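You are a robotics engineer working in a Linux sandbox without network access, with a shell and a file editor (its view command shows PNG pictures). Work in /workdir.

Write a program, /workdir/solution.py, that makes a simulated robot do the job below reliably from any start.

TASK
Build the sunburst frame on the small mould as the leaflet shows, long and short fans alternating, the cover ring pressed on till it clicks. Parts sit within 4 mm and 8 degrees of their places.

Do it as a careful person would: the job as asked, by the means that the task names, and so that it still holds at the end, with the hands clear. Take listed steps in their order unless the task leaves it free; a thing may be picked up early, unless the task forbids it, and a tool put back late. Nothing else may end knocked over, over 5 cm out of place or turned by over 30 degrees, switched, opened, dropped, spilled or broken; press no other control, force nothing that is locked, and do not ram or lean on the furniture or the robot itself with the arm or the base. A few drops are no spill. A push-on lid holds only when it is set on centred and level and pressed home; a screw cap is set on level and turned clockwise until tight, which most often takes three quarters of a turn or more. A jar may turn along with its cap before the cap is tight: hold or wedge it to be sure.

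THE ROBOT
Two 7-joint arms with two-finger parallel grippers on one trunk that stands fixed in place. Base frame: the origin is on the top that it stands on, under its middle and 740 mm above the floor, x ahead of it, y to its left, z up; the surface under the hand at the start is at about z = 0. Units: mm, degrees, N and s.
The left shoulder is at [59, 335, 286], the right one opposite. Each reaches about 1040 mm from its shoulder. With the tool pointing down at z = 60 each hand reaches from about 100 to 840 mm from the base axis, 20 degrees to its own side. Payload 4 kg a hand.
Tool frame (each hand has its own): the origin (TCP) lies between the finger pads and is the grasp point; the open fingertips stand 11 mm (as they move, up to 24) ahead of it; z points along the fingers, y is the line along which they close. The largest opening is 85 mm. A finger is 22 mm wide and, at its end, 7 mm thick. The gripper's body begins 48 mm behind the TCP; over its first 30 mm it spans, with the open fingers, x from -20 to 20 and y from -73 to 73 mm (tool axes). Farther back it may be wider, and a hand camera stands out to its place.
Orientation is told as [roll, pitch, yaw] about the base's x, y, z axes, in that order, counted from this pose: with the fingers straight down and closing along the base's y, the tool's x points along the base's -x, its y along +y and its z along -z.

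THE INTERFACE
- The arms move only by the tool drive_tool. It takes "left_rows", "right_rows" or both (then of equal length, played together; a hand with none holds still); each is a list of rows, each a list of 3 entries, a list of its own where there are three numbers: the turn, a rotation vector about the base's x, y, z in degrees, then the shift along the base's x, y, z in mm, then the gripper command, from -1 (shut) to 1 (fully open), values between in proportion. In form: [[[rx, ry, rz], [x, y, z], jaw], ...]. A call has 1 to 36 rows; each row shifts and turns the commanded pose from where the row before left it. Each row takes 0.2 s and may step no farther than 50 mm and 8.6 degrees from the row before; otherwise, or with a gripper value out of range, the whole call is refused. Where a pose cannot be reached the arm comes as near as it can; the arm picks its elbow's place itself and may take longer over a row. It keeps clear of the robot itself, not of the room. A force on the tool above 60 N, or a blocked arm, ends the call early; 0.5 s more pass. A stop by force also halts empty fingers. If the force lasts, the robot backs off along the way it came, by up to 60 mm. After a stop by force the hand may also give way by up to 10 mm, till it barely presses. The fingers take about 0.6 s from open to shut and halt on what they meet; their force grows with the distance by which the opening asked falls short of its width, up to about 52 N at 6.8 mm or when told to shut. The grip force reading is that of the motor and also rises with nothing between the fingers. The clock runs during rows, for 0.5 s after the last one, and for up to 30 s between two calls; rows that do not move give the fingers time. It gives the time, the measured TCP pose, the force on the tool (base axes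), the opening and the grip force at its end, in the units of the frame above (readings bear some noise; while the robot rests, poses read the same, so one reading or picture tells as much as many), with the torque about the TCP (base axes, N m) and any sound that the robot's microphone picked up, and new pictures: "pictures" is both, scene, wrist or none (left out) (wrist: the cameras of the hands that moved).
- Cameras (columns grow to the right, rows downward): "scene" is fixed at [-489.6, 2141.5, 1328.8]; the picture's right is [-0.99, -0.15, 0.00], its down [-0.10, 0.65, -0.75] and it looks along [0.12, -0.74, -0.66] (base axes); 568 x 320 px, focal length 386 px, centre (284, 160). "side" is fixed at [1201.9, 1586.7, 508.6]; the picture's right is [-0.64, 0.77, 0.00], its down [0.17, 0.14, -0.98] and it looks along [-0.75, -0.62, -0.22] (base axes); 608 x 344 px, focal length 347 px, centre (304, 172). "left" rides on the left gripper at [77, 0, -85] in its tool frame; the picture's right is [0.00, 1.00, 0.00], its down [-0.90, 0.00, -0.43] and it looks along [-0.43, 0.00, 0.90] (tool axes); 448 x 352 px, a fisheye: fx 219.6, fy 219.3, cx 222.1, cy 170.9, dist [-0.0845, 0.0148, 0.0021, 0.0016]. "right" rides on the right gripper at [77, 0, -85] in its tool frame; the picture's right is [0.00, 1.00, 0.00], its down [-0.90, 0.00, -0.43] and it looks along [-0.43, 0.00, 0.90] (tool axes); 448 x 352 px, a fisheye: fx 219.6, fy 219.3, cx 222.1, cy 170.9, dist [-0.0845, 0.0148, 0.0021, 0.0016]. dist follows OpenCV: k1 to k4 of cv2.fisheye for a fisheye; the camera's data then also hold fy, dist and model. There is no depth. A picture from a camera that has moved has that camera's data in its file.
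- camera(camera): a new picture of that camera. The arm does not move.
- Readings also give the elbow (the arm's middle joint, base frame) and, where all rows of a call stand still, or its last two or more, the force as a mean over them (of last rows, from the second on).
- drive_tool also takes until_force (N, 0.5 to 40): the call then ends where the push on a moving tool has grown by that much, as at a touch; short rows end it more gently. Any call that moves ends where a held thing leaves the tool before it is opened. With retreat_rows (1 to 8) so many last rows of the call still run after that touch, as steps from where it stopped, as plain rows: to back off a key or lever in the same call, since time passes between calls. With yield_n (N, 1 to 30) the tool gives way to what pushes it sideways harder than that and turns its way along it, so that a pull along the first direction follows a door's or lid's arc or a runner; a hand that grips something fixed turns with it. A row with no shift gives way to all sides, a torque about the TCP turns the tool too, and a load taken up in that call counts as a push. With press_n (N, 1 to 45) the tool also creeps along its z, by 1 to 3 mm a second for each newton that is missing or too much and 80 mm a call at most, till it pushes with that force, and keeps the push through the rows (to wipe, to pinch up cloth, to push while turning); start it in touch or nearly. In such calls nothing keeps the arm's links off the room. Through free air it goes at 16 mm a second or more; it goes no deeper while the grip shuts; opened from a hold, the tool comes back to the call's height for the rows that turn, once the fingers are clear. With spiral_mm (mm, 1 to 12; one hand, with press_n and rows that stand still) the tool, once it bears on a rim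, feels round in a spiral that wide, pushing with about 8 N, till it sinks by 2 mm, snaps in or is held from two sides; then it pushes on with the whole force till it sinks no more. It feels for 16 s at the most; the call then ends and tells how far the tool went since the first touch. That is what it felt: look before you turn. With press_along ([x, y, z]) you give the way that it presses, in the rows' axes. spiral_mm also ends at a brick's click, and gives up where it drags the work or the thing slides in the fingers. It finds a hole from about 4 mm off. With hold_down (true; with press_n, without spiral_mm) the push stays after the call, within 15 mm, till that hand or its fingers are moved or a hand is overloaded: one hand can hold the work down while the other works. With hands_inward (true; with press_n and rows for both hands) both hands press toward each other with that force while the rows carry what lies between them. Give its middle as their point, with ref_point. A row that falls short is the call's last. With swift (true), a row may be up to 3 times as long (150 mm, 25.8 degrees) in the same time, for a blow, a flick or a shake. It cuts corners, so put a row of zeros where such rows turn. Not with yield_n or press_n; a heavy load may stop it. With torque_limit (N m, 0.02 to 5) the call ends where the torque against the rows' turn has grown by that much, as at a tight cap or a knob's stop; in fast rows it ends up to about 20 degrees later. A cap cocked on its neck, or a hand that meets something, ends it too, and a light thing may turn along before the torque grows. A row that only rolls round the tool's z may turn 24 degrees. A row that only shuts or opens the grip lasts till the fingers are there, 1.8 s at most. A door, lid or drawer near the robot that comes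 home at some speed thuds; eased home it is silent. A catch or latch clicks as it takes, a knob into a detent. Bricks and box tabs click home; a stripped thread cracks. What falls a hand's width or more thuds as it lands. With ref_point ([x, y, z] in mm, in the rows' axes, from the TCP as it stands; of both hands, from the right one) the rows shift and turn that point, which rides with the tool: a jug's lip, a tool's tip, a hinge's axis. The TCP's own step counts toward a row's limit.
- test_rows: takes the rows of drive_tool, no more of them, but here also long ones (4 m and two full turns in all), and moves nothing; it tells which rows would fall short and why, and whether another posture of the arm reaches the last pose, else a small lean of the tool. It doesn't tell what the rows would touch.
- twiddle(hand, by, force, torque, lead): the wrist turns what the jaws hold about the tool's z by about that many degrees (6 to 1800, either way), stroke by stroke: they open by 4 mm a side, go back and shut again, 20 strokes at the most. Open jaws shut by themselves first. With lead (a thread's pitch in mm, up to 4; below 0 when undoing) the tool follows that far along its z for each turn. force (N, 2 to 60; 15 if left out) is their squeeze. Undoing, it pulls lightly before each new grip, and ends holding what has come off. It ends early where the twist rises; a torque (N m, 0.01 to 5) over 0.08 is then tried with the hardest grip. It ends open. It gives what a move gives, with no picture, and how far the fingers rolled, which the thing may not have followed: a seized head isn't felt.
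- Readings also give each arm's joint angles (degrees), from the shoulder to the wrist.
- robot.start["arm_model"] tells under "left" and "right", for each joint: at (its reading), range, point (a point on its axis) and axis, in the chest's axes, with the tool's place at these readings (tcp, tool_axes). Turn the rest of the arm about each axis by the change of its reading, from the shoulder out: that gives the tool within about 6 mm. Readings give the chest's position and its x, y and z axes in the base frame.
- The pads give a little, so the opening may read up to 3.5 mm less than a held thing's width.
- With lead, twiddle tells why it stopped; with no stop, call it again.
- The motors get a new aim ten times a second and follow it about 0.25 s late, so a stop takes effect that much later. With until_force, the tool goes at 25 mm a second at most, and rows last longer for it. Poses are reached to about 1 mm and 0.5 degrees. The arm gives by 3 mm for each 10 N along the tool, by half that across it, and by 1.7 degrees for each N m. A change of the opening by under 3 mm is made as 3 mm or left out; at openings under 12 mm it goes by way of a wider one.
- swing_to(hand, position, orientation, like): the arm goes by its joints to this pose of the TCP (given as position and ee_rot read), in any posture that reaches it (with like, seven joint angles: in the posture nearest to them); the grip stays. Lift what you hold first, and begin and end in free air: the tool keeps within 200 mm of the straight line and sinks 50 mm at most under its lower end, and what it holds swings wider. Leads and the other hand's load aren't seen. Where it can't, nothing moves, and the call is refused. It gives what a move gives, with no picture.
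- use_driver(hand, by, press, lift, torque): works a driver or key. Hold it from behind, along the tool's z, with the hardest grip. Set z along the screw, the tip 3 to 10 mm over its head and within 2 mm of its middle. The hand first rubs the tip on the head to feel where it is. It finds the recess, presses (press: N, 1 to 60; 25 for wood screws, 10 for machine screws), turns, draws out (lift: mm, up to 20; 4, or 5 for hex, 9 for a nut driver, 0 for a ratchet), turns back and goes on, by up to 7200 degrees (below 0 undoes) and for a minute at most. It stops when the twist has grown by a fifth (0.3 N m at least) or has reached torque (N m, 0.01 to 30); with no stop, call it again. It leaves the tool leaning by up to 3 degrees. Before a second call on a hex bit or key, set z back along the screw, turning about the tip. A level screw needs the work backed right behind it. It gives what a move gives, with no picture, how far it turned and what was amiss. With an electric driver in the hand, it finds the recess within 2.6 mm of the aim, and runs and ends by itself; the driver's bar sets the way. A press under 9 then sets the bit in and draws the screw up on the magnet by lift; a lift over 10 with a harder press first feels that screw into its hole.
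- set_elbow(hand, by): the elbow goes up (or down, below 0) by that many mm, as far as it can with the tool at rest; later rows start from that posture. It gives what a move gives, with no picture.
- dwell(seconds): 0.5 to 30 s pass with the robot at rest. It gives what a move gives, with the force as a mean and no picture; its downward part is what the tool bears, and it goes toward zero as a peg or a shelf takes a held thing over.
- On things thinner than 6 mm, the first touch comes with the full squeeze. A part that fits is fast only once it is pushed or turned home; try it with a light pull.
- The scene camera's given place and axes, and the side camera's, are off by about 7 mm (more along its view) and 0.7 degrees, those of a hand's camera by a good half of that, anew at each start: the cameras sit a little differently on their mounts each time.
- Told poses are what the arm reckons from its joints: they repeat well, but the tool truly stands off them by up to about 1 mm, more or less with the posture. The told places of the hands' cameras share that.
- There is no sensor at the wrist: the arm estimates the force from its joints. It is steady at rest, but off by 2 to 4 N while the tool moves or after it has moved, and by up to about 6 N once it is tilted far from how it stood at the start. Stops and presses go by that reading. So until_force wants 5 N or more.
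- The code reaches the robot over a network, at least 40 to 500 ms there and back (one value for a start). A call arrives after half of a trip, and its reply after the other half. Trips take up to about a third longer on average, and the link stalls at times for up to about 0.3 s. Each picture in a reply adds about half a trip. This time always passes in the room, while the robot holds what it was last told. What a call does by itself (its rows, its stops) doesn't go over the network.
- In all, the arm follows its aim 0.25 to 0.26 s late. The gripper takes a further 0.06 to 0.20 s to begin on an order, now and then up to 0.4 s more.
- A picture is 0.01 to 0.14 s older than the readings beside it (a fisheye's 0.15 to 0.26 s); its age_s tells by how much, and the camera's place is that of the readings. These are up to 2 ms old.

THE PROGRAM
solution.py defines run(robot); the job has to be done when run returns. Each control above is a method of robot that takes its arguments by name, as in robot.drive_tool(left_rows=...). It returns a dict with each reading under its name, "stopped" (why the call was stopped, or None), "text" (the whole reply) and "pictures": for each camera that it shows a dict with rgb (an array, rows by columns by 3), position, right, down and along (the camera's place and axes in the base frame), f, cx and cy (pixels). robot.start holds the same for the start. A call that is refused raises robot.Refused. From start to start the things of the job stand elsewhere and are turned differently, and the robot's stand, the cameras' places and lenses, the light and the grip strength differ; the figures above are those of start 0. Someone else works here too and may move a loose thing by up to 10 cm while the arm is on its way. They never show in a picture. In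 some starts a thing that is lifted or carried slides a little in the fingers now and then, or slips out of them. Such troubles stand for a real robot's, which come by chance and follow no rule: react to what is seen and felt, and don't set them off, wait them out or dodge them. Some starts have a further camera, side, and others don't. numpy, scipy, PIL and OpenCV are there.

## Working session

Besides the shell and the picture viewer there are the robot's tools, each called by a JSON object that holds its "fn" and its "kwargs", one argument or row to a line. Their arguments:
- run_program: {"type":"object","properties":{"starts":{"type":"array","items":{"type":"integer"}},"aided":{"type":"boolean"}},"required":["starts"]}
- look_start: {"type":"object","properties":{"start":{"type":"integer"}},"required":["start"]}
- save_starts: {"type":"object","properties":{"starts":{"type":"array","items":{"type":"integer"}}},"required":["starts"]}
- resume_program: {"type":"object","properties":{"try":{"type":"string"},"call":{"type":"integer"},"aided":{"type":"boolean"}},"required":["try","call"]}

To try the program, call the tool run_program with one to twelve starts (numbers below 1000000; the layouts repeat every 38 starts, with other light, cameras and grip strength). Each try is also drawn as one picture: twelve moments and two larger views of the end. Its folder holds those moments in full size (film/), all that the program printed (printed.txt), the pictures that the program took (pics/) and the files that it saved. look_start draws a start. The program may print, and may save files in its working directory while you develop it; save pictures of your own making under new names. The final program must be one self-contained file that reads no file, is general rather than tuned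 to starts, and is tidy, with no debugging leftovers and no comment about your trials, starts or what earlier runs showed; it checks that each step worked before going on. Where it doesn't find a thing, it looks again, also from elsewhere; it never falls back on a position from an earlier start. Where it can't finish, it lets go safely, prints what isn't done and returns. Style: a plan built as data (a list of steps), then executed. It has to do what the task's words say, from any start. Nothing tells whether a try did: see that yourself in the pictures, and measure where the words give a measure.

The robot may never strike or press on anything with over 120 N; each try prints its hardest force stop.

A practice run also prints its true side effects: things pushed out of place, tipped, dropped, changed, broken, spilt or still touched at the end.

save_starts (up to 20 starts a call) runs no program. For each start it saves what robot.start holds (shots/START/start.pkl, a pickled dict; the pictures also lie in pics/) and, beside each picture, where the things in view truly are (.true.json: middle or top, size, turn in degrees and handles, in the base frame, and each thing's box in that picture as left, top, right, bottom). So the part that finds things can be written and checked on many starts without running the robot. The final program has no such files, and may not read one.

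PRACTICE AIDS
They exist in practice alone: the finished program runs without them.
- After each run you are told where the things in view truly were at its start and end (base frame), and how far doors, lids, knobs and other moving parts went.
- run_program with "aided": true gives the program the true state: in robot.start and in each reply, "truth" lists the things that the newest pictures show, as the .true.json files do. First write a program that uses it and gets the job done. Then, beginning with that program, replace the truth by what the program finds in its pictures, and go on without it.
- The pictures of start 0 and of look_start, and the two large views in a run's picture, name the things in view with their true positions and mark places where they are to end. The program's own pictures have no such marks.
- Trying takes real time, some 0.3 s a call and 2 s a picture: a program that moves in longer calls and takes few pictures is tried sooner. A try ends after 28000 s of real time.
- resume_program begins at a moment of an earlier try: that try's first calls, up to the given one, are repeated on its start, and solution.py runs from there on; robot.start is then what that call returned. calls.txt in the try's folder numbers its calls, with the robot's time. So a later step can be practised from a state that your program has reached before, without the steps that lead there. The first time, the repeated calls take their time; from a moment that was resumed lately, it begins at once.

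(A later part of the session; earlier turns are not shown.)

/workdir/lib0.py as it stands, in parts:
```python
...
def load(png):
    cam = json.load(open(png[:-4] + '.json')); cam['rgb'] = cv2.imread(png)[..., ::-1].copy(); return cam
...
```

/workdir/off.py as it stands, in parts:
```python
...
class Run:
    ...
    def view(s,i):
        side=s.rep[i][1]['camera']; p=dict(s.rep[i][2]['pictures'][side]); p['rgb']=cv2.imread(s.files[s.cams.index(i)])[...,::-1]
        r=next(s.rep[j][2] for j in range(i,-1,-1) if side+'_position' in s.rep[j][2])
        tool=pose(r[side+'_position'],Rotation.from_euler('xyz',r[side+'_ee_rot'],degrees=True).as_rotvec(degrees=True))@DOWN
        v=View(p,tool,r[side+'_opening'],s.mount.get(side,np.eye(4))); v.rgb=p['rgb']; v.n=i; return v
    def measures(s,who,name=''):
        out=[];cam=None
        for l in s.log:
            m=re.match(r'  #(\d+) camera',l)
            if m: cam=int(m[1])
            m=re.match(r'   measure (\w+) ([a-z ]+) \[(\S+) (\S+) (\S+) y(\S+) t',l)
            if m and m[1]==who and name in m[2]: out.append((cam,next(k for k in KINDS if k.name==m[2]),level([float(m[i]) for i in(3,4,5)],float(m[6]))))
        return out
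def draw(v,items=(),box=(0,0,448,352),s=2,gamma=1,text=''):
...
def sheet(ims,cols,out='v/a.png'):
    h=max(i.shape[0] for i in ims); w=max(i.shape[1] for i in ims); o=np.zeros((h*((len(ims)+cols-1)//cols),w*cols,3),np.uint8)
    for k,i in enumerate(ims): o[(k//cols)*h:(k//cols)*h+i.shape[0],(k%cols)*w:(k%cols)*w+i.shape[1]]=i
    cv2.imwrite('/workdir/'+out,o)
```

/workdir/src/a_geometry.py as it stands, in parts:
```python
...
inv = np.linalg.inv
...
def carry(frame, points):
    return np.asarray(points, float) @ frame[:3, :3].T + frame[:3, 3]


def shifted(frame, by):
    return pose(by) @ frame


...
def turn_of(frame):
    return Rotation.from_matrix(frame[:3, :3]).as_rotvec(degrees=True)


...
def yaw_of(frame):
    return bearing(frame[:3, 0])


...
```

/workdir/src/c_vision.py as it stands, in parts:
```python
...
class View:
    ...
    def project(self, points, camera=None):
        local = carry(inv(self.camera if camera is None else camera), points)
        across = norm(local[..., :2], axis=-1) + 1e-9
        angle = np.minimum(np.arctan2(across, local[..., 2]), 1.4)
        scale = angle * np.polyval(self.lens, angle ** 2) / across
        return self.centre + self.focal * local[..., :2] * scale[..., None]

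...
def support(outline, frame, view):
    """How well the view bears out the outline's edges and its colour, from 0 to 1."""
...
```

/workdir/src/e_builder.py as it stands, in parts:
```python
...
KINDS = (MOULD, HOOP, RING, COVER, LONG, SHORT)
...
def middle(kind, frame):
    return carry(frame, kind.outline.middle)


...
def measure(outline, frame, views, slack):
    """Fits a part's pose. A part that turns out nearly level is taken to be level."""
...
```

```bash
cd /workdir && python3 - <<'E'
import json,glob
for f in sorted(glob.glob(f'shots/10/pics/*.true.json')):
    d=json.load(open(f)); print(f, type(d))
    it=d if isinstance(d,list) else d.get('things',d)
    for t in it: print('  ',json.dumps(t)[:260])
E
sed -n 620,700p runs/012_start10/log.txt | cut -c1-260
```

```text
shots/10/pics/000_left.true.json <class 'dict'>
   {"name": "outer hoop", "centre": [478.0, -342.0, 15.0], "size": [233.0, 233.0, 12.0], "yaw": 90.0, "tilt": 0, "foot_top_z": [9.0, 21.0], "box": [-8, 90, 21, 163]}
   {"name": "slotted ring", "centre": [478.0, -342.0, 18.0], "size": [128.0, 128.0, 18.0], "yaw": 90.0, "tilt": 0, "foot_top_z": [9.0, 27.0], "box": [-8, 108, 10, 151]}
   {"name": "long ray fan", "centre": [677.0, 215.0, 22.0], "size": [111.0, 38.0, 12.0], "yaw": 90.0, "tilt": 0, "foot_top_z": [16.0, 28.0], "box": [104, 186, 147, 201]}
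   {"name": "long ray fan", "centre": [635.0, 215.0, 22.0], "size": [111.0, 38.0, 12.0], "yaw": 90.0, "tilt": 0, "foot_top_z": [16.0, 28.0], "box": [101, 168, 144, 184]}
   {"name": "long ray fan", "centre": [593.0, 215.0, 22.0], "size": [111.0, 38.0, 12.0], "yaw": 90.0, "tilt": 0, "foot_top_z": [16.0, 28.0], "box": [96, 150, 142, 167]}
   {"name": "long ray fan", "centre": [551.0, 215.0, 22.0], "size": [111.0, 38.0, 12.0], "yaw": 90.0, "tilt": 0, "foot_top_z": [16.0, 28.0], "box": [93, 130, 139, 150]}
   {"name": "long ray fan", "centre": [509.0, 215.0, 22.0], "size": [111.0, 38.0, 12.0], "yaw": 90.0, "tilt": 0, "foot_top_z": [16.0, 28.0], "box": [90, 109, 139, 133]}
   {"name": "long ray fan", "centre": [467.0, 215.0, 22.0], "size": [111.0, 38.0, 12.0], "yaw": 90.0, "tilt": 0, "foot_top_z": [16.0, 28.0], "box": [88, 89, 137, 113]}
   {"name": "long ray fan", "centre": [425.0, 215.0, 22.0], "size": [111.0, 38.0, 12.0], "yaw": 90.0, "tilt": 0, "foot_top_z": [16.0, 28.0], "box": [86, 68, 136, 96]}
   {"name": "long ray fan", "centre": [383.0, 215.0, 22.0], "size": [111.0, 38.0, 12.0], "yaw": 90.0, "tilt": 0, "foot_top_z": [16.0, 28.0], "box": [85, 47, 137, 77]}
   {"name": "short ray fan", "centre": [677.0, 345.0, 22.0], "size": [91.0, 34.0, 12.0], "yaw": 90.0, "tilt": 0, "foot_top_z": [16.0, 28.0], "box": [156, 187, 199, 201]}
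   {"name": "short ray fan", "centre": [635.0, 345.0, 22.0], "size": [91.0, 34.0, 12.0], "yaw": 90.0, "tilt": 0, "foot_top_z": [16.0, 28.0], "box": [155, 170, 198, 185]}
   {"name": "short ray fan", "centre": [593.0, 345.0, 22.0], "size": [91.0, 34.0, 12.0], "yaw": 90.0, "tilt": 0, "foot_top_z": [16.0, 28.0], "box": [152, 150, 197, 166]}
   {"name": "short ray fan", "centre": [551.0, 345.0, 22.0], "size": [91.0, 34.0, 12.0], "yaw": 90.0, "tilt": 0, "foot_top_z": [16.0, 28.0], "box": [149, 128, 196, 147]}
   {"name": "short ray fan", "centre": [509.0, 345.0, 22.0], "size": [91.0, 34.0, 12.0], "yaw": 90.0, "tilt": 0, "foot_top_z": [16.0, 28.0], "box": [148, 108, 197, 126]}
   {"name": "short ray fan", "centre": [467.0, 345.0, 22.0], "size": [91.0, 34.0, 12.0], "yaw": 90.0, "tilt": 0, "foot_top_z": [16.0, 28.0], "box": [146, 85, 196, 106]}
shots/10/pics/000_right.true.json <class 'dict'>
   {"name": "outer hoop", "centre": [478.0, -342.0, 15.0], "size": [233.0, 233.0, 12.0], "yaw": 90.0, "tilt": 0, "foot_top_z": [9.0, 21.0], "box": [44, 68, 139, 192]}
   {"name": "slotted ring", "centre": [478.0, -342.0, 18.0], "size": [128.0, 128.0, 18.0], "yaw": 90.0, "tilt": 0, "foot_top_z": [9.0, 27.0], "box": [57, 101, 113, 170]}
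   {"name": "long ray fan", "centre": [677.0, 215.0, 22.0], "size": [111.0, 38.0, 12.0], "yaw": 90.0, "tilt": 0, "foot_top_z": [16.0, 28.0], "box": [333, 212, 362, 227]}
   {"name": "long ray fan", "centre": [635.0, 215.0, 22.0], "size": [111.0, 38.0, 12.0], "yaw": 90.0, "tilt": 0, "foot_top_z": [16.0, 28.0], "box": [326, 198, 367, 215]}
   {"name": "long ray fan", "centre": [593.0, 215.0, 22.0], "size": [111.0, 38.0, 12.0], "yaw": 90.0, "tilt": 0, "foot_top_z": [16.0, 28.0], "box": [331, 182, 373, 199]}
   {"name": "long ray fan", "centre": [551.0, 215.0, 22.0], "size": [111.0, 38.0, 12.0], "yaw": 90.0, "tilt": 0, "foot_top_z": [16.0, 28.0], "box": [336, 163, 377, 181]}
   {"name": "long ray fan", "centre": [509.0, 215.0, 22.0], "size": [111.0, 38.0, 12.0], "yaw": 90.0, "tilt": 0, "foot_top_z": [16.0, 28.0], "box": [340, 143, 382, 163]}
   {"name": "long ray fan", "centre": [467.0, 215.0, 22.0], "size": [111.0, 38.0, 12.0], "yaw": 90.0, "tilt": 0, "foot_top_z": [16.0, 28.0], "box": [343, 122, 387, 146]}
   {"name": "long ray fan", "centre": [425.0, 215.0, 22.0], "size": [111.0, 38.0, 12.0], "yaw": 90.0, "tilt": 0, "foot_top_z": [16.0, 28.0], "box": [346, 100, 390, 128]}
   {"name": "long ray fan", "centre": [383.0, 215.0, 22.0], "size": [111.0, 38.0, 12.0], "yaw": 90.0, "tilt": 0, "foot_top_z": [16.0, 28.0], "box": [346, 77, 393, 108]}
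   {"name": "short ray fan", "centre": [677.0, 345.0, 22.0], "size": [91.0, 34.0, 12.0], "yaw": 90.0, "tilt": 0, "foot_top_z": [16.0, 28.0], "box": [365, 208, 391, 223]}
   {"name": "short ray fan", "centre": [635.0, 345.0, 22.0], "size": [91.0, 34.0, 12.0], "yaw": 90.0, "tilt": 0, "foot_top_z": [16.0, 28.0], "box": [371, 195, 396, 209]}
   {"name": "short ray fan", "centre": [593.0, 345.0, 22.0], "size": [91.0, 34.0, 12.0], "yaw": 90.0, "tilt": 0, "foot_top_z": [16.0, 28.0], "box": [376, 181, 401, 195]}
   {"name": "short ray fan", "centre": [551.0, 345.0, 22.0], "size": [91.0, 34.0, 12.0], "yaw": 90.0, "tilt": 0, "foot_top_z": [16.0, 28.0], "box": [382, 166, 406, 179]}
   {"name": "short ray fan", "centre": [509.0, 345.0, 22.0], "size": [91.0, 34.0, 12.0], "yaw": 90.0, "tilt": 0, "foot_top_z": [16.0, 28.0], "box": [386, 148, 410, 163]}
   {"name": "short ray fan", "centre": [467.0, 345.0, 22.0], "size": [91.0, 34.0, 12.0], "yaw": 90.0, "tilt": 0, "foot_top_z": [16.0, 28.0], "box": [389, 129, 415, 148]}
shots/10/pics/000_scene.true.json <class 'dict'>
   {"name": "outer hoop", "centre": [478.0, -342.0, 15.0], "size": [233.0, 233.0, 12.0], "yaw": 90.0, "tilt": 0, "foot_top_z": [9.0, 21.0], "box": [191, 237, 239, 281]}
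   {"name": "slotted ring", "centre": [478.0, -342.0, 18.0], "size": [128.0, 128.0, 18.0], "yaw": 90.0, "tilt": 0, "foot_top_z": [9.0, 27.0], "box": [202, 245, 229, 271]}
   {"name": "long ray fan", "centre": [677.0, 215.0, 22.0], "size": [111.0, 38.0, 12.0], "yaw": 90.0, "tilt": 0, "foot_top_z": [16.0, 28.0], "box": [306, 197, 320, 212]}
   {"name": "long ray fan", "centre": [635.0, 215.0, 22.0], "size": [111.0, 38.0, 12.0], "yaw": 90.0, "tilt": 0, "foot_top_z": [16.0, 28.0], "box": [300, 193, 315, 208]}
   {"name": "long ray fan", "centre": [593.0, 215.0, 22.0], "size": [111.0, 38.0, 12.0], "yaw": 90.0, "tilt": 0, "foot_top_z": [16.0, 28.0], "box": [294, 190, 308, 204]}
   {"name": "long ray fan", "centre": [551.0, 215.0, 22.0], "size": [111.0, 38.0, 12.0], "yaw": 90.0, "tilt": 0, "foot_top_z": [16.0, 28.0], "box": [288, 187, 303, 200]}
   {"name": "long ray fan", "centre": [509.0, 215.0, 22.0], "size": [111.0, 38.0, 12.0], "yaw": 90.0, "tilt": 0, "foot_top_z": [16.0, 28.0], "box": [282, 184, 297, 197]}
   {"name": "long ray fan", "centre": [467.0, 215.0, 22.0], "size": [111.0, 38.0, 12.0], "yaw": 90.0, "tilt": 0, "foot_top_z": [16.0, 28.0], "box": [277, 180, 291, 193]}
   {"name": "long ray fan", "centre": [425.0, 215.0, 22.0], "size": [111.0, 38.0, 12.0], "yaw": 90.0, "tilt": 0, "foot_top_z": [16.0, 28.0], "box": [271, 177, 286, 190]}
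   {"name": "long ray fan", "centre": [383.0, 215.0, 22.0], "size": [111.0, 38.0, 12.0], "yaw": 90.0, "tilt": 0, "foot_top_z": [16.0, 28.0], "box": [266, 174, 280, 187]}
   {"name": "short ray fan", "centre": [677.0, 345.0, 22.0], "size": [91.0, 34.0, 12.0], "yaw": 90.0, "tilt": 0, "foot_top_z": [16.0, 28.0], "box": [320, 185, 331, 196]}
   {"name": "short ray fan", "centre": [635.0, 345.0, 22.0], "size": [91.0, 34.0, 12.0], "yaw": 90.0, "tilt": 0, "foot_top_z": [16.0, 28.0]}
   {"name": "short ray fan", "centre": [593.0, 345.0, 22.0], "size": [91.0, 34.0, 12.0], "yaw": 90.0, "tilt": 0, "foot_top_z": [16.0, 28.0], "box": [308, 179, 318, 189]}
   {"name": "short ray fan", "centre": [551.0, 345.0, 22.0], "size": [91.0, 34.0, 12.0], "yaw": 90.0, "tilt": 0, "foot_top_z": [16.0, 28.0]}
   {"name": "short ray fan", "centre": [509.0, 345.0, 22.0], "size": [91.0, 34.0, 12.0], "yaw": 90.0, "tilt": 0, "foot_top_z": [16.0, 28.0], "box": [297, 172, 308, 183]}
   {"name": "short ray fan", "centre": [467.0, 345.0, 22.0], "size": [91.0, 34.0, 12.0], "yaw": 90.0, "tilt": 0, "foot_top_z": [16.0, 28.0]}
shots/10/pics/000_side.true.json <class 'dict'>
   {"name": "outer hoop", "centre": [478.0, -342.0, 15.0], "size": [233.0, 233.0, 12.0], "yaw": 90.0, "tilt": 0, "foot_top_z": [9.0, 21.0], "box": [100, 140, 143, 165]}
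   {"name": "slotted ring", "centre": [478.0, -342.0, 18.0], "size": [128.0, 128.0, 18.0], "yaw": 90.0, "tilt": 0, "foot_top_z": [9.0, 27.0], "box": [109, 144, 134, 159]}
   {"name": "long ray fan", "centre": [677.0, 215.0, 22.0], "size": [111.0, 38.0, 12.0], "yaw": 90.0, "tilt": 0, "foot_top_z": [16.0, 28.0], "box": [137, 209, 155, 224]}
   {"name": "long ray fan", "centre": [635.0, 215.0, 22.0], "size": [111.0, 38.0, 12.0], "yaw": 90.0, "tilt": 0, "foot_top_z": [16.0, 28.0], "box": [145, 205, 162, 219]}
   {"name": "long ray fan", "centre": [593.0, 215.0, 22.0], "size": [111.0, 38.0, 12.0], "yaw": 90.0, "tilt": 0, "foot_top_z": [16.0, 28.0], "box": [153, 201, 170, 214]}
   {"name": "long ray fan", "centre": [551.0, 215.0, 22.0], "size": [111.0, 38.0, 12.0], "yaw": 90.0, "tilt": 0, "foot_top_z": [16.0, 28.0], "box": [160, 196, 178, 209]}
   {"name": "long ray fan", "centre": [509.0, 215.0, 22.0], "size": [111.0, 38.0, 12.0], "yaw": 90.0, "tilt": 0, "foot_top_z": [16.0, 28.0], "box": [167, 192, 184, 205]}
   {"name": "long ray fan", "centre": [467.0, 215.0, 22.0], "size": [111.0, 38.0, 12.0], "yaw": 90.0, "tilt": 0, "foot_top_z": [16.0, 28.0], "box": [175, 188, 192, 200]}
   {"name": "long ray fan", "centre": [425.0, 215.0, 22.0], "size": [111.0, 38.0, 12.0], "yaw": 90.0, "tilt": 0, "foot_top_z": [16.0, 28.0], "box": [182, 184, 199, 196]}
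   {"name": "long ray fan", "centre": [383.0, 215.0, 22.0], "size": [111.0, 38.0, 12.0], "yaw": 90.0, "tilt": 0, "foot_top_z": [16.0, 28.0], "box": [189, 180, 206, 192]}
   {"name": "short ray fan", "centre": [677.0, 345.0, 22.0], "size": [91.0, 34.0, 12.0], "yaw": 90.0, "tilt": 0, "foot_top_z": [16.0, 28.0], "box": [154, 224, 169, 237]}
   {"name": "short ray fan", "centre": [635.0, 345.0, 22.0], "size": [91.0, 34.0, 12.0], "yaw": 90.0, "tilt": 0, "foot_top_z": [16.0, 28.0], "box": [162, 219, 177, 231]}
   {"name": "short ray fan", "centre": [593.0, 345.0, 22.0], "size": [91.0, 34.0, 12.0], "yaw": 90.0, "tilt": 0, "foot_top_z": [16.0, 28.0], "box": [169, 214, 185, 226]}
   {"name": "short ray fan", "centre": [551.0, 345.0, 22.0], "size": [91.0, 34.0, 12.0], "yaw": 90.0, "tilt": 0, "foot_top_z": [16.0, 28.0], "box": [177, 209, 192, 221]}
   {"name": "short ray fan", "centre": [509.0, 345.0, 22.0], "size": [91.0, 34.0, 12.0], "yaw": 90.0, "tilt": 0, "foot_top_z": [16.0, 28.0], "box": [184, 205, 200, 216]}
   {"name": "short ray fan", "centre": [467.0, 345.0, 22.0], "size": [91.0, 34.0, 12.0], "yaw": 90.0, "tilt": 0, "foot_top_z": [16.0, 28.0], "box": [192, 200, 207, 212]}
   measure track slotted ring [504.2 -20.4 57.0 y89.1 t0.0] d [ 0.2 -0.3  0. ] [0.  0.  0.2] sup 0.94
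   measure in_hand short fan [547.7 -3.7 101.5 y21.3 t5.8] d [ 0.6 -0.  -0.9] [-0.   5.5 -0. ] sup 0.93
  #380 t665 l n2 [578.4, 9.3, 113.8] [-0.2, -5.5, 21.4] Fz -1.1 op 11.5  
  #381 t668 l n13 until_force=6 [579.1, 9.1, 84.0] [-0.2, -5.4, 21.9] Fz 2.7 op 11.5 stopped in row 13 (left hand): the force on the tool changed by as much as was asked; the comma 
  #382 t670 l n2 [579.0, 9.1, 83.9] [-0.2, -5.4, 21.9] Fz 1.9 op 20.7  
  #383 t671 l n4 [578.7, 8.9, 104.4] [-0.2, -5.4, 21.9] Fz -0.8 op 20.7  
check short fan 13
  #384 t672 l n2 [578.4, 9.4, 129.2] [-0.2, -5.4, 21.9] Fz -0.7 op 20.7  
  #385 t674 l n4 [583.2, 11.2, 162.1] [-0.2, -0.2, 21.9] Fz -0.7 op 59.9  
  #386 camera {'camera': 'left'}
   measure track slotted ring [504.2 -20.9 57.0 y88.8 t0.0] d [-0.5 -0.1  0. ] [ 0.   0.  -0.3] sup 0.97
   measure sits short fan [547.3 -5.3 67.8 y22.4 t0.0] d [ 0.5 -0.1 -0.2] [0.  0.  1.2] sup 0.83
find short fan 15
  #387 t678 l n16 [349.6, 414.5, 121.1] [0.1, -0.1, 80.1] Fz -0.2 op 26.6  
  #388 camera {'camera': 'left'}
   detect short fan 0.84[334.2 320.5 7.6 y81.6 t0.0]
   measure far short fan [334.2 320.3 6.1 y81.6 t0.0] d [ 0.5  0.7 -0.3] [0.  0.  1.5] sup 0.82
  #389 t681 l n6 [340.5, 364.9, 59.2] [0.1, -0.1, 81.6] Fz -1.4 op 26.6  
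  #390 camera {'camera': 'left'}
   measure find short fan [334.2 320.5 6.6 y81.5 t0.0] d [ 0.2 -0.1  0.5] [ 0.   0.  -0.1] sup 0.80 0.83
take short fan [334.2 320.5 6.6 y81.5 t0.0] [45.0 0.0 18.2 y180.0 t0.0]
  #391 t682 l n2 [340.9, 365.2, 57.8] [0.1, -0.1, 81.6] Fz -1.4 op 26.6  
  #392 t684 l n9 until_force=8 [341.2, 365.1, 43.2] [0.0, -0.1, 81.6] Fz 0.2 op 26.6 stopped in row 6 (left hand): the force on the tool changed by as much as was asked; the comman 
  ** setback the fingers did not get around the short fan
  !! take Setback('the fingers did not get around the short fan')
  #393 t685 l n2 [341.1, 365.1, 43.1] [0.1, -0.1, 81.6] Fz -0.2 op 20.7  
  #394 t687 l n4 [341.2, 364.7, 63.4] [0.0, -0.1, 81.5] Fz -1.5 op 20.7  
comb short fan 15 [341.2785884  365.22584729  45.24490032]
  #395 t691 l n18 [366.3, 415.0, 199.7] [0.0, 0.1, 179.7] Fz -0.5 op 85.1  
  #396 camera {'camera': 'left'}
  #397 t693 l n6 [366.6, 315.2, 199.6] [0.0, 0.2, 179.7] Fz -0.7 op 85.1  
  #398 camera {'camera': 'left'}
  #399 t695 l n6 [291.3, 365.5, 199.7] [0.0, 0.1, 179.7] Fz 0.1 op 85.1  
  #400 camera {'camera': 'left'}
   measure sits short fan [522.5 20.6 68.0 y66.3 t0.0] d [ 0. -0.  0.] [ 0.  0. -0.] sup 0.00 0.00 0.00
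  !! not seated short fan 15
note_strays short fan [341.2785884  365.22584729  45.24490032]
   detect short fan 0.78[333.1 320.5 5.2 y81.0 t11.1]
find short fan 15
  #401 t702 l n9 [361.6, 486.3, 310.6] [0.3, 0.0, -179.9] Fz -0.2 op 85.1  
  #402 t709 r n27 [311.3, 363.6, 122.0] [-11.0, -6.9, 82.4] Fz -0.3 op 21.1  
  #403 camera {'camera': 'right'}
   detect short fan 0.79[331.2 314.6 18.1 y81.3 t0.0]
   measure far short fan [331.8 315.9 16.0 y81.2 t0.0] d [-4.9 -1.5 11.4] [11.  -0.9  0.2] sup 0.84
  #404 t711 r n6 [336.7, 349.1, 70.6] [-0.2, -8.2, 81.0] Fz -1.3 op 21.1  
  #405 camera {'camera': 'right'}
   measure find short fan [334.4 318.5 5.9 y81.2 t2.8] d [ 2.9 -2.1 -8. ] [-0.8 -2.7 -0. ] sup 0.67 0.85
take short fan [334.4 318.5 5.9 y81.2 t2.8] [33.8 0.0 19.5 y180.0 t8.0]
  #406 t713 r n2 [338.7, 350.6, 59.5] [-0.8, -10.6, 81.6] Fz 0.6 op 21.1  
  #407 t715 r n9 until_force=8 [338.3, 352.5, 31.2] [-0.8, -10.9, 81.2] Fz 3.0 op 21.1  
  ** setback the fingers did not get around the short fan
  !! take Setback('the fingers did not get around the short fan')
  #408 t716 r n2 [338.4, 352.4, 30.8] [-0.8, -10.9, 81.2] Fz 2.7 op 21.1  
  #409 t718 r n4 [339.4, 351.1, 47.2] [-0.8, -10.7, 81.1] Fz 0.1 op 21.1  
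comb short fan 15 [341.64172969 363.52889163  28.31426985]
  #410 t724 r n29 [361.2, -485.3, 309.7] [0.1, -0.1, -179.8] Fz -0.5 op 21.1  
  #411 t726 l n7 [366.2, 413.2, 200.7] [0.1, -0.2, -179.9] Fz 0.3 op 85.1  
  #412 camera {'camera': 'left'}
  #413 t728 l n6 [367.6, 313.6, 200.2] [0.0, -0.1, -180.0] Fz -1.9 op 85.1  
  #414 camera {'camera': 'left'}
  #415 t730 l n6 [291.3, 363.4, 199.9] [0.1, -0.1, -179.9] Fz 0.1 op 85.1  
  #416 camera {'camera': 'left'}
   measure sits short fan [522.5 20.6 68.0 y66.3 t0.0] d [ 0. -0.  0.] [ 0.  0. -0.] sup 0.00 0.00 0.00
  !! not seated short fan 15
note_strays short fan [341.64172969 363.52889163  28.31426985]
   detect short fan 0.79[333.3 320.6 5.1 y81.2 t13.6]
find short fan 15
  #417 t738 l n9 [361.5, 485.7, 310.2] [0.0, 0.1, 180.0] Fz -1.1 op 85.1  
  #418 t744 r n27 [309.1, 368.3, 122.1] [-13.6, -7.3, 83.2] Fz -0.6 op 27.4  
  #419 camera {'camera': 'right'}
   detect short fan 0.68[330.3 313.0 19.0 y81.4 t0.0]
   measure far short fan [334.3 320.1 5.7 y80.9 t14.1] d [-0.4 -1.5  0.9] [-0.5 -0.7 -0.5] sup 0.83
  #420 t747 r n5 [335.1, 348.4, 59.6] [-14.3, -7.8, 82.8] Fz -1.3 op 27.4  
  #421 camera {'camera': 'right'}
   measure find short fan [335.0 319.6 4.0 y81.5 t16.8] d [-0.4 -0.3 -0.1] [-2.5 -2.2  0.1] sup 0.80 0.83
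take short fan [335.0 319.6 4.0 y81.5 t16.8] [28.3 0.0 19.5 y180.0 t8.0]
  #422 t748 r n2 [334.5, 347.5, 57.1] [-16.6, -10.1, 84.0] Fz -1.3 op 27.4  
  #423 t751 r n9 until_force=8 [333.9, 347.5, 29.4] [-16.6, -10.0, 84.0] Fz 0.6 op 27.4 stopped in row 9 (right hand): the force on the tool changed by as much as was asked; the comma 
  ** setback the fingers did not get around the short fan
  !! take Setback('the fingers did not get around the short fan')
  #424 t752 r n2 [334.0, 347.5, 29.2] [-16.6, -10.0, 84.0] Fz 0.1 op 21.1  
```

```bash
cd /workdir && cat > t10.py <<'E'
from off import *
ims=[]
for st in (10,13,26,31,45):
    r=Run(12,st)
    ms=[(c,k,f) for c,k,f in r.measures('find','short') if f[2,3]<14]
    fs=[(c,k,f) for c,k,f in r.measures('far','short') if f[2,3]<14]
    c,k,f=fs[0]; v=r.view(c); p=v.project(middle(k,f)); x,y=int(p[0]),int(p[1])
    ims.append(draw(v,[],(max(0,x-70),max(0,y-80),max(0,x-70)+140,max(0,y-80)+160),3,0.7,f'{st} z{f[2,3]:.1f}'))
    print(st,[ (c,f[:3,3].round(1).tolist(),round(yaw_of(f),1)) for c,k,f in ms][:3])
sheet(ims,3)
E
python3 t10.py
```

```text
10 [(390, [334.2, 320.5, 6.6], np.float64(81.5)), (405, [334.4, 318.5, 5.9], np.float64(81.2)), (421, [335.0, 319.6, 4.0], np.float64(81.5))]
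13 [(474, [377.0, 391.0, 8.1], np.float64(-72.2)), (521, [382.3, 392.6, 5.4], np.float64(-79.2)), (537, [383.2, 392.9, 3.2], np.float64(-79.4))]
26 [(426, [380.0, 378.4, 8.1], np.float64(-75.0)), (440, [379.9, 378.2, 8.4], np.float64(-74.9)), (454, [380.1, 378.1, 7.4], np.float64(-75.2))]
31 [(207, [342.8, 390.6, 8.8], np.float64(-101.9)), (222, [341.7, 388.7, 2.5], np.float64(-102.0))]
45 [(614, [428.6, 347.1, 1.9], np.float64(-147.5))]
```

View /workdir/v/a.png

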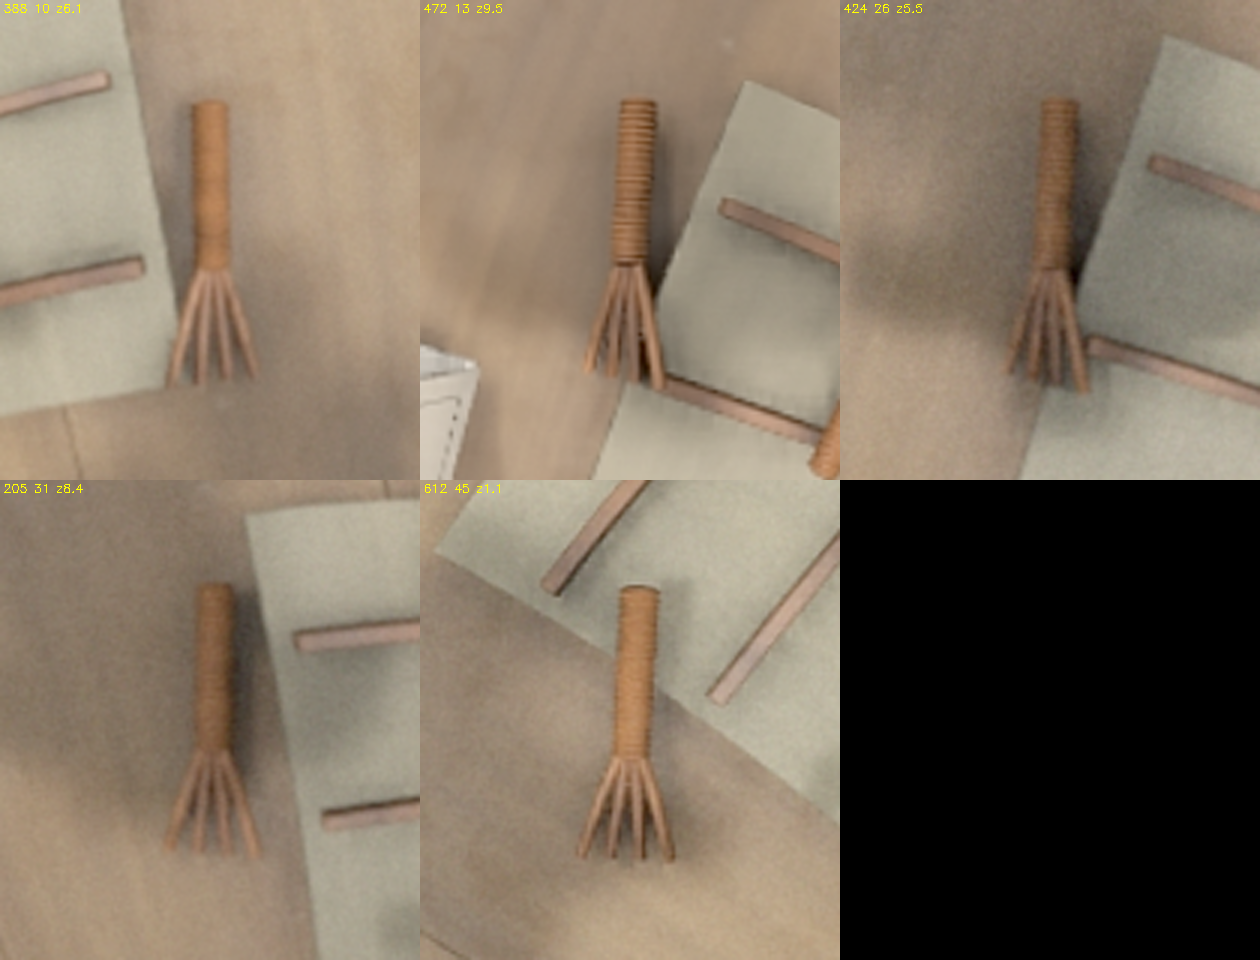

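```bash
cd /workdir && cat t7.py | head -40; grep -n "^press" -A14 runs/012_start3/log.txt | cut -c1-200; grep -n "^put slotted" -A16 runs/012_start45/log.txt | cut -c1-220
```

```text
from off import *
import pickle
out=[]
for st in (66,42,45,10,13,38,2,3,5,6,26,31):
    r=Run(12,st); held=None; cam=None
    for l in r.log:
        m=re.match(r'put ([a-z ]+) (\d+) \[(\S+) (\S+) (\S+) y(\S+) t(\S+)\]',l)
        if m: k=next(k for k in KINDS if k.name==m[1]); want=True; slot=int(m[2]); continue
        m=re.match(r'   measure find ([a-z ]+) \[(\S+) (\S+) (\S+) y(\S+) t(\S+)\]',l)
        if m: frame=level([float(m[i]) for i in (2,3,4)],float(m[5])); tilt=float(m[6]); gripped=None
        m=re.match(r'  #(\d+) t\d+ ([lr]) n2 ',l)
        if m and 'frame' in dir() and gripped is None and r.rep[int(m[1])][1][('left' if m[2]=='l' else 'right')+'_rows'][0][2]==-1:
            side='left' if m[2]=='l' else 'right'; q=r.rep[int(m[1])][2]
            gripped=pose(q[side+'_position'],Rotation.from_euler('xyz',q[side+'_ee_rot'],degrees=True).as_rotvec(degrees=True))@DOWN
        m=re.match(r'  #(\d+) camera',l)
        if m: cam=int(m[1])
        m=re.match(r'   measure in_hand .* d \[(.*?)\] \[(.*?)\]',l)
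        if m and want:
            want=False
            if tilt<.1: out.append((st,cam,k.name,slot,inv(gripped)@frame,np.array((m[1]+' '+m[2]).split(),float)))
pickle.dump(out,open('held.pkl','wb')); print(len(out))
R={}; ims=[]
for st,cam,name,slot,held,d in out:
    r=R.setdefault(st,Run(12,st)) if st not in R else R[st]; k=next(k for k in KINDS if k.name==name); v=r.view(cam); o=k.in_hand or k.outline
    f=v.tool@held; g=measure(o,f,[v],(2,.1,1,0,2,.1) if k.is_fan else (2,2,1,2,2,2)); e=inv(f)@g
    dd=np.r_[carry(e,o.middle)-o.middle,turn_of(e)]; s=support(o,g,v)
    if abs(dd[:3]).max()>1.6 or abs(dd[3:]).max()>1 or s<.6: print(st,cam,name,slot,dd.round(1),round(s,2),'run',d)
    if abs(d).max()>3.5 and len(ims)<20: ims.append(draw(v,[(o,f)],box=(144,90,304,300),s=2,gamma=.7,text=f'{st} {s:.2f} {d[0]} {d[4]}'))
sheet(ims[:12],4)
112:put slotted ring 0 [0.0 -48.5 30.5 y22.2 t0.0]
113-  #75 t163 r n16 [573.0, -65.4, 117.7] [0.1, 0.1, -158.0] Fz -0.4 op 28.5  
114-  #76 camera {'camera': 'right'}
115-   measure in_hand slotted ring [555.9 -23.1 85.9 y0.7 t4.9] d [ 1.  -2.6 -1.2] [-4.1  2.8  1. ] sup 0.62
116-  #77 t164 r n2 [570.1, -65.6, 114.4] [-2.7, 4.0, -159.4] Fz -0.4 op 28.5  
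117-  #78 t167 r n13 until_force=6 [570.7, -66.3, 98.3] [-2.7, 3.9, -159.4] Fz 1.2 op 28.5 stopped in row 9 (right hand): the force on the tool changed by as much as was asked; the comma 
118-  #79 t169 r n3 [570.1, -64.8, 116.6] [-2.7, 4.1, -158.9] Fz -2.6 op 28.5  
119-  #80 camera {'camera': 'right'}
120-   measure in_hand slotted ring [554.4 -18.4 83.3 y-0.8 t3.4] d [-0.6  1.7 -3.9] [ 2.8 -1.8 -0.7] sup 0.89
121-  #81 t171 r n2 [571.8, -64.7, 119.5] [-0.8, 1.3, -158.1] Fz -0.4 op 28.5  
122-  #82 t174 r n13 until_force=6 [572.7, -65.2, 94.6] [-0.7, 1.3, -158.1] Fz 1.1 op 28.5 stopped in row 13 (right hand): the force on the tool changed by as much as was asked; the comm 
123-  #83 t176 r n2 [572.3, -64.2, 94.2] [-0.7, 1.3, -158.1] Fz 1.0 op 40.6  
124-  #84 t177 r n4 [572.4, -64.2, 114.4] [-0.7, 1.3, -158.1] Fz -0.8 op 40.6  
125-check slotted ring 0
126-  #85 t179 r n2 [572.4, -64.3, 139.6] [-0.7, 1.4, -158.1] Fz 0.1 op 40.6  
127-  #86 t181 r n6 [508.2, -39.2, 182.1] [-0.3, 0.1, -158.1] Fz -1.4 op 60.5  
128-  #87 camera {'camera': 'right'}
```

```bash
cd /workdir && for s in 3 38; do echo == $s; grep -n "fans have shifted" -B32 runs/012_start$s/log.txt | grep -B1 "not seated\|setback" | cut -c1-200; done; for s in 2 5 6 66 3 10; do grep "^mount" runs/012_start$s/log.txt; done
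```

```text
== 3
584-   measure sits long fan [556.4 78.6 66.1 y91.2 t0.0] d [ 3.9  1.9 -1.9] [0.  0.  2.2] sup 0.91 0.91 0.91 0.00
585-  !! not seated long fan 0
--
594-   detect long fan 0.94[556.5 79.2 59.3 y91.3 t3.2] 0.42[568.9 81.1 30.6 y-160.6 t20.0] 0.44[582.4 74.1 31.9 y-65.1 t19.4]
595:  ** setback fans have shifted
== 38
774-   measure sits long fan [419.9 -101.3 67.0 y-136.1 t0.0] d [ 2.3  2.2 -1. ] [0. 0. 3.] sup 0.75 0.87 0.94 0.88
775-  !! not seated long fan 6
--
781-   detect long fan 0.93[415.7 -104.3 41.6 y-135.7 t11.3] 0.48[440.4 -118.7 36.6 y15.2 t21.9] 0.41[503.2 -86.0 42.1 y107.8 t30.8] 0.43[471.7 -21.9 38.4 y-164.9 t20.3]
782:  ** setback fans have shifted
--
832-   measure sits long fan [419.9 -100.7 68.3 y-136.1 t0.0] d [2.2 2.6 0.3] [0.  0.  2.8] sup 0.94 0.94 0.96 0.82
833-  !! not seated long fan 6
--
839-   detect long fan 0.96[420.2 -100.4 63.7 y-136.1 t2.8] 0.42[496.3 -93.6 79.0 y-151.9 t29.6]
840:  ** setback fans have shifted
mount left [-5.32  0.    0.86] [-0.544  0.648  0.064] [553.9 -18.9 57.0 y0.0 t0.0] 0.86 0.88 0.86 0.85 0.89 0.88
mount right [ 0.58  0.36 -6.63] [ 0.056  0.406 -0.067] [555.2 -20.2 57.0 y0.0 t0.0] 0.83 0.89 0.83 0.84 0.95 0.98
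mount left [-7.1  -7.14  5.18] [-0.705  1.162  0.034] [555.4 -20.7 57.0 y0.0 t0.0] 0.85 0.84 0.85 0.85 0.85 0.86
mount right [1.85 0.19 8.26] [-0.213 -0.154  0.181] [554.9 -20.4 57.0 y0.0 t0.0] 0.80 0.86 0.80 0.82 0.91 0.97
mount left [-8.13 -5.21  2.62] [-0.584  0.329  0.039] [564.8 -21.8 57.0 y0.0 t0.0] 0.90 0.90 0.90 0.92 0.89 0.92
mount right [-2.67  3.92  3.13] [-0.309  0.01   0.285] [554.8 -21.0 57.0 y0.0 t0.0] 0.81 0.89 0.85 0.87 0.94 0.97
mount left [-1.04 -2.5  11.27] [-0.507  0.175 -0.448] [477.3 24.5 57.0 y0.0 t0.0] 0.96 0.97 0.86 0.86 0.91 0.83
mount right [-2.12  3.67 -5.43] [-0.078  0.293 -0.341] [476.5 23.9 57.0 y0.0 t0.0] 0.84 0.91 0.86 0.86 0.94 0.91
mount left [-1.02  2.14 -5.8 ] [-0.31  -0.008  0.032] [554.2 29.6 57.0 y0.0 t0.0] 0.92 0.98 0.81 0.82 0.86 0.82
mount right [-0.35 -2.85  3.33] [-0.203  0.229 -0.009] [555.0 30.5 57.0 y0.0 t0.0] 0.87 0.93 0.69 0.81 0.94 0.95
mount left [-1.6   1.89 -3.  ] [ 0.288  0.369 -0.412] [505.0 -20.3 57.0 y0.0 t0.0] 0.95 0.93 0.85 0.90 0.89 0.83
mount right [-2.3   2.16  2.84] [-0.509  0.26   0.238] [505.2 -20.8 57.0 y0.0 t0.0] 0.81 0.89 0.89 0.89 0.95 0.97
```

```bash
cd /workdir && cat > t11.py <<'E'
from off import *
import pickle
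out=pickle.load(open('held.pkl','rb')); R={}; st_={}
for st,cam,name,slot,held,d in out:
    if st in (2,5,6): continue
    if st not in R: R[st]=Run(12,st)
    r=R[st]; k=next(k for k in KINDS if k.name==name); v=r.view(cam); o=k.in_hand or k.outline
    f=v.tool@held
    if k.is_fan:
        g=measure(o,f,[v],(3,.1,.5,0,1,.1)); 
        res=[(support(o,f,v),support(o,g,v))]
        e=inv(f)@g; dd=np.r_[carry(e,o.middle)-o.middle,turn_of(e)]
        st_.setdefault(name,[]).append(np.r_[dd,res[0]])
        if abs(dd[0])>1.6 or res[0][1]<.6: print(st,cam,name,slot,dd.round(1),np.round(res,2))
    else:
        best=[]
        for z in (0,-4,-8):
            g=measure(o,shifted(f,z*Z),[v],(2,2,2,1,1,2)); e=inv(f)@g
            best.append((round(support(o,g,v),2),np.r_[carry(e,o.middle)-o.middle,turn_of(e)].round(1).tolist()))
        print(st,name,round(support(o,f,v),2),*best)
for n,a in st_.items(): a=np.array(a); print(n,len(a),a.mean(0).round(2),a.std(0).round(2),a.min(0).round(2),a.max(0).round(2))
E
python3 t11.py
```

```text
66 hoop 0.5 (np.float64(0.88), [1.1, -0.6, 1.9, 0.0, -0.0, 0.0]) (np.float64(0.61), [0.5, -1.4, -1.5, 0.0, -0.0, 0.0]) (np.float64(0.59), [0.4, 0.5, -4.3, 0.0, -0.0, 0.0])
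66 slotted ring 0.7 (np.float64(0.95), [-0.3, -0.1, 1.4, -0.0, -0.0, 0.7]) (np.float64(0.95), [-0.3, -0.1, 1.4, -0.0, -0.0, 0.7]) (np.float64(0.45), [2.0, -0.6, -3.1, -0.0, -0.0, 2.5])
66 94 long fan 2 [ 1.8 -0.   0.   0.2 -0.1 -0. ] [[0.61 0.73]]
66 314 short fan 3 [ 2.   0.   0.  -0.2  0.1 -0. ] [[0.65 0.74]]
66 377 short fan 7 [-1.4 -0.  -0.1  0.1 -0.3 -0. ] [[0.27 0.43]]
66 445 short fan 15 [1.8 0.  0.2 0.  0.  0. ] [[0.74 0.7 ]]
66 cover ring 0.92 (np.float64(0.92), [-0.1, -0.6, 0.8, 0.1, 0.0, 0.0]) (np.float64(0.92), [-0.2, -0.5, 0.6, 0.1, 0.0, -0.0]) (np.float64(0.59), [-0.4, 0.6, -10.9, 0.1, 0.0, -0.0])
42 hoop 0.55 (np.float64(0.66), [0.9, -0.4, -0.9, -0.0, 0.1, 0.0]) (np.float64(0.66), [0.8, -0.1, -2.9, -0.0, 0.1, 0.0]) (np.float64(0.64), [0.6, -0.1, -3.5, -0.0, 0.1, 0.0])
42 hoop 0.6 (np.float64(0.71), [1.1, -1.1, 1.4, 0.0, 0.0, 0.0]) (np.float64(0.87), [1.3, -0.7, -1.2, 0.0, 0.0, -0.0]) (np.float64(0.74), [0.8, -1.8, -2.4, 0.0, 0.0, -0.0])
42 slotted ring 0.82 (np.float64(0.85), [0.6, -0.9, 0.4, 0.0, 0.0, 0.0]) (np.float64(0.85), [0.6, -0.8, 0.4, 0.0, 0.0, 0.0]) (np.float64(0.46), [2.4, -2.1, -4.1, 0.0, 0.0, 2.0])
42 155 long fan 4 [ 1.8  0.   0.1  0.1 -0.2 -0. ] [[0.35 0.67]]
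42 206 long fan 10 [ 1.8 -0.1  0.2  0.1  0.1  0. ] [[0.63 0.8 ]]
42 223 long fan 12 [ 1.2 -0.   0.  -0.2  0.  -0. ] [[0.26 0.3 ]]
42 346 short fan 1 [-0.2  0.1  0.1 -0.1  0.3 -0. ] [[0.44 0.44]]
42 409 short fan 1 [2.2 0.  0.1 0.2 0.2 0. ] [[0.54 0.8 ]]
45 hoop 0.37 (np.float64(0.64), [-1.1, -1.3, 0.3, -0.2, 0.1, 0.0]) (np.float64(0.69), [-1.3, -1.3, -0.7, -0.2, 0.1, -0.0]) (np.float64(0.47), [-0.1, -0.0, -4.5, -0.2, 0.1, -0.0])
45 slotted ring 0.19 (np.float64(0.84), [-0.3, -0.0, -6.6, 0.1, 0.1, -0.4]) (np.float64(0.84), [-0.3, -0.0, -6.6, 0.1, 0.1, -0.5]) (np.float64(0.84), [-0.3, -0.0, -6.6, 0.1, 0.1, -0.5])
45 150 long fan 6 [ 1.3 -0.1  0.2 -0.2 -0.2  0. ] [[0.32 0.6 ]]
45 545 short fan 7 [ 0.7 -0.   0.2  0.  -0.   0. ] [[0.44 0.44]]
45 cover ring 0.84 (np.float64(0.86), [0.2, -0.4, 0.8, -0.0, -0.2, 0.0]) (np.float64(0.86), [0.2, -0.4, 0.8, -0.0, -0.2, 0.0]) (np.float64(0.46), [-1.3, -0.8, -9.9, -0.0, -0.2, -0.0])
10 hoop 0.39 (np.float64(0.58), [0.7, -1.5, -1.0, -0.2, -0.2, 0.0]) (np.float64(0.61), [0.6, -1.3, -2.2, -0.2, -0.2, 0.0]) (np.float64(0.56), [0.5, -1.1, -3.7, -0.2, -0.2, 0.0])
10 slotted ring 0.86 (np.float64(0.86), [0.8, 0.1, 0.1, 0.1, 0.0, -0.3]) (np.float64(0.86), [0.8, 0.1, 0.1, 0.1, 0.0, -0.3]) (np.float64(0.4), [2.0, -0.9, -5.7, 0.1, 0.0, 2.3])
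10 77 long fan 0 [ 0.4 -0.   0.1  0.1 -0.1  0. ] [[0.48 0.58]]
13 hoop 0.59 (np.float64(0.73), [0.0, -1.2, 0.6, -0.0, 0.0, 0.0]) (np.float64(0.81), [-0.2, -1.4, -2.2, -0.0, 0.0, 0.0]) (np.float64(0.49), [1.1, -0.0, -7.0, -0.0, 0.0, 0.0])
13 slotted ring 0.46 (np.float64(0.85), [-0.2, 1.6, 0.5, 0.0, -0.0, -0.2]) (np.float64(0.43), [-1.4, 0.7, -4.4, 0.0, -0.0, -0.3]) (np.float64(0.43), [1.1, 0.1, -4.7, 0.0, -0.0, 1.9])
13 318 short fan 5 [ 2.5 -0.   0.  -0.   0.  -0. ] [[0.46 0.39]]
13 509 short fan 13 [-0.8  0.1  0.1 -0.2 -0.   0. ] [[0.5  0.58]]
38 hoop 0.34 (np.float64(0.67), [1.0, -1.5, 0.8, -0.0, 0.0, 0.0]) (np.float64(0.51), [0.7, -0.6, -3.2, -0.0, 0.0, 0.0]) (np.float64(0.54), [0.7, -0.5, -3.5, -0.0, 0.0, -0.0])
38 slotted ring 0.87 (np.float64(0.85), [0.1, -0.3, 0.1, 0.0, 0.0, -0.2]) (np.float64(0.85), [0.1, -0.2, 0.1, 0.0, 0.0, -0.2]) (np.float64(0.45), [0.8, -1.7, -5.6, 0.0, 0.0, 2.2])
38 162 long fan 8 [ 1.8 -0.1 -0.   0.  -0.3 -0. ] [[0.58 0.85]]
38 220 long fan 10 [ 0.9 -0.1 -0.1  0.1 -0.   0. ] [[0.46 0.49]]
38 241 long fan 12 [ 1.5 -0.   0.2 -0.2  0.3 -0. ] [[0.23 0.38]]
38 258 long fan 14 [ 1.  -0.1 -0.1 -0.1 -0.2  0. ] [[0.26 0.4 ]]
38 310 short fan 5 [ 1.7 -0.  -0.1  0.1  0.2 -0. ] [[0.79 0.89]]
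38 409 short fan 11 [-0.5 -0.1 -0.1 -0.2  0.2 -0. ] [[0.54 0.56]]
38 cover ring 0.75 (np.float64(0.89), [0.9, -0.8, 0.3, -0.1, -0.0, -0.0]) (np.float64(0.89), [0.9, -0.8, 0.3, -0.1, -0.0, -0.0]) (np.float64(0.53), [-0.5, -1.3, -10.2, -0.1, -0.0, 0.0])
3 hoop 0.52 (np.float64(0.77), [0.1, -2.0, 2.4, -0.1, -0.3, -0.0]) (np.float64(0.77), [-1.1, -2.5, -2.0, -0.1, -0.3, 0.0]) (np.float64(0.82), [-1.0, -2.4, -2.7, -0.1, -0.3, 0.0])
3 slotted ring 0.83 (np.float64(0.83), [-0.2, -0.1, -0.0, -0.1, -0.0, 0.3]) (np.float64(0.83), [-0.2, -0.1, -0.1, -0.1, -0.0, 0.3]) (np.float64(0.45), [1.2, -0.6, -4.1, -0.1, -0.0, 1.1])
3 146 long fan 8 [ 3.2 -0.1 -0.1 -0.1  0.1 -0. ] [[0.45 0.81]]
3 cover ring 0.82 (np.float64(0.88), [0.6, -0.5, 0.5, 0.0, -0.0, 0.0]) (np.float64(0.88), [0.6, -0.5, 0.5, 0.0, -0.0, 0.0]) (np.float64(0.54), [-0.7, -0.9, -10.6, 0.0, -0.0, -0.0])
26 hoop 0.52 (np.float64(0.75), [-0.3, -1.4, 2.3, -0.0, 0.3, 0.0]) (np.float64(0.52), [-0.9, 0.0, -2.9, -0.0, 0.3, 0.0]) (np.float64(0.35), [0.8, -0.2, -4.7, -0.0, 0.3, 0.0])
26 slotted ring 0.79 (np.float64(0.84), [-0.7, 0.4, 0.0, 0.0, -0.0, 0.6]) (np.float64(0.41), [0.6, -0.5, -2.9, 0.0, -0.0, 0.6]) (np.float64(0.4), [-0.1, 0.4, -7.6, 0.0, -0.0, 0.5])
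26 87 long fan 0 [ 1.7  0.   0.   0.  -0.1  0. ] [[0.59 0.72]]
26 143 long fan 6 [ 1.9 -0.   0.1  0.1  0.   0. ] [[0.52 0.68]]
26 315 short fan 7 [-0.5  0.   0.2 -0.3  0.2 -0. ] [[0.24 0.26]]
26 388 short fan 11 [ 0.5 -0.   0.1 -0.   0.  -0. ] [[0.39 0.46]]
31 hoop 0.54 (np.float64(0.66), [0.1, -0.2, -1.8, -0.2, 0.0, -0.0]) (np.float64(0.66), [0.1, -0.2, -1.9, -0.2, 0.0, 0.0]) (np.float64(0.35), [1.3, -1.2, -4.5, -0.2, 0.0, 0.0])
31 slotted ring 0.85 (np.float64(0.88), [-0.2, -0.0, 0.5, -0.3, 0.2, 0.7]) (np.float64(0.41), [1.2, -0.9, -2.1, -0.3, 0.2, 0.5]) (np.float64(0.5), [1.8, -0.9, -3.0, -0.3, 0.2, 1.8])
31 cover ring 0.87 (np.float64(0.84), [0.3, -0.2, 1.0, -0.1, -0.2, 0.0]) (np.float64(0.52), [-0.8, -1.0, -3.7, -0.1, -0.2, -0.0]) (np.float64(0.61), [-1.2, -0.5, -8.6, -0.1, -0.2, 0.0])
long fan 72 [ 0.7  -0.01  0.11  0.01 -0.03  0.    0.73  0.81] [0.74 0.06 0.09 0.14 0.14 0.02 0.18 0.14] [-0.84 -0.11 -0.12 -0.2  -0.3  -0.07  0.23  0.3 ] [3.17 0.1  0.33 0.5  0.3  0.05 0.93 0.93]
short fan 54 [0.29 0.   0.01 0.01 0.02 0.   0.71 0.74] [0.96 0.05 0.11 0.15 0.13 0.03 0.15 0.15] [-1.45 -0.12 -0.3  -0.3  -0.3  -0.05  0.24  0.26] [2.48 0.11 0.2  0.5  0.3  0.06 0.92 0.93]
```

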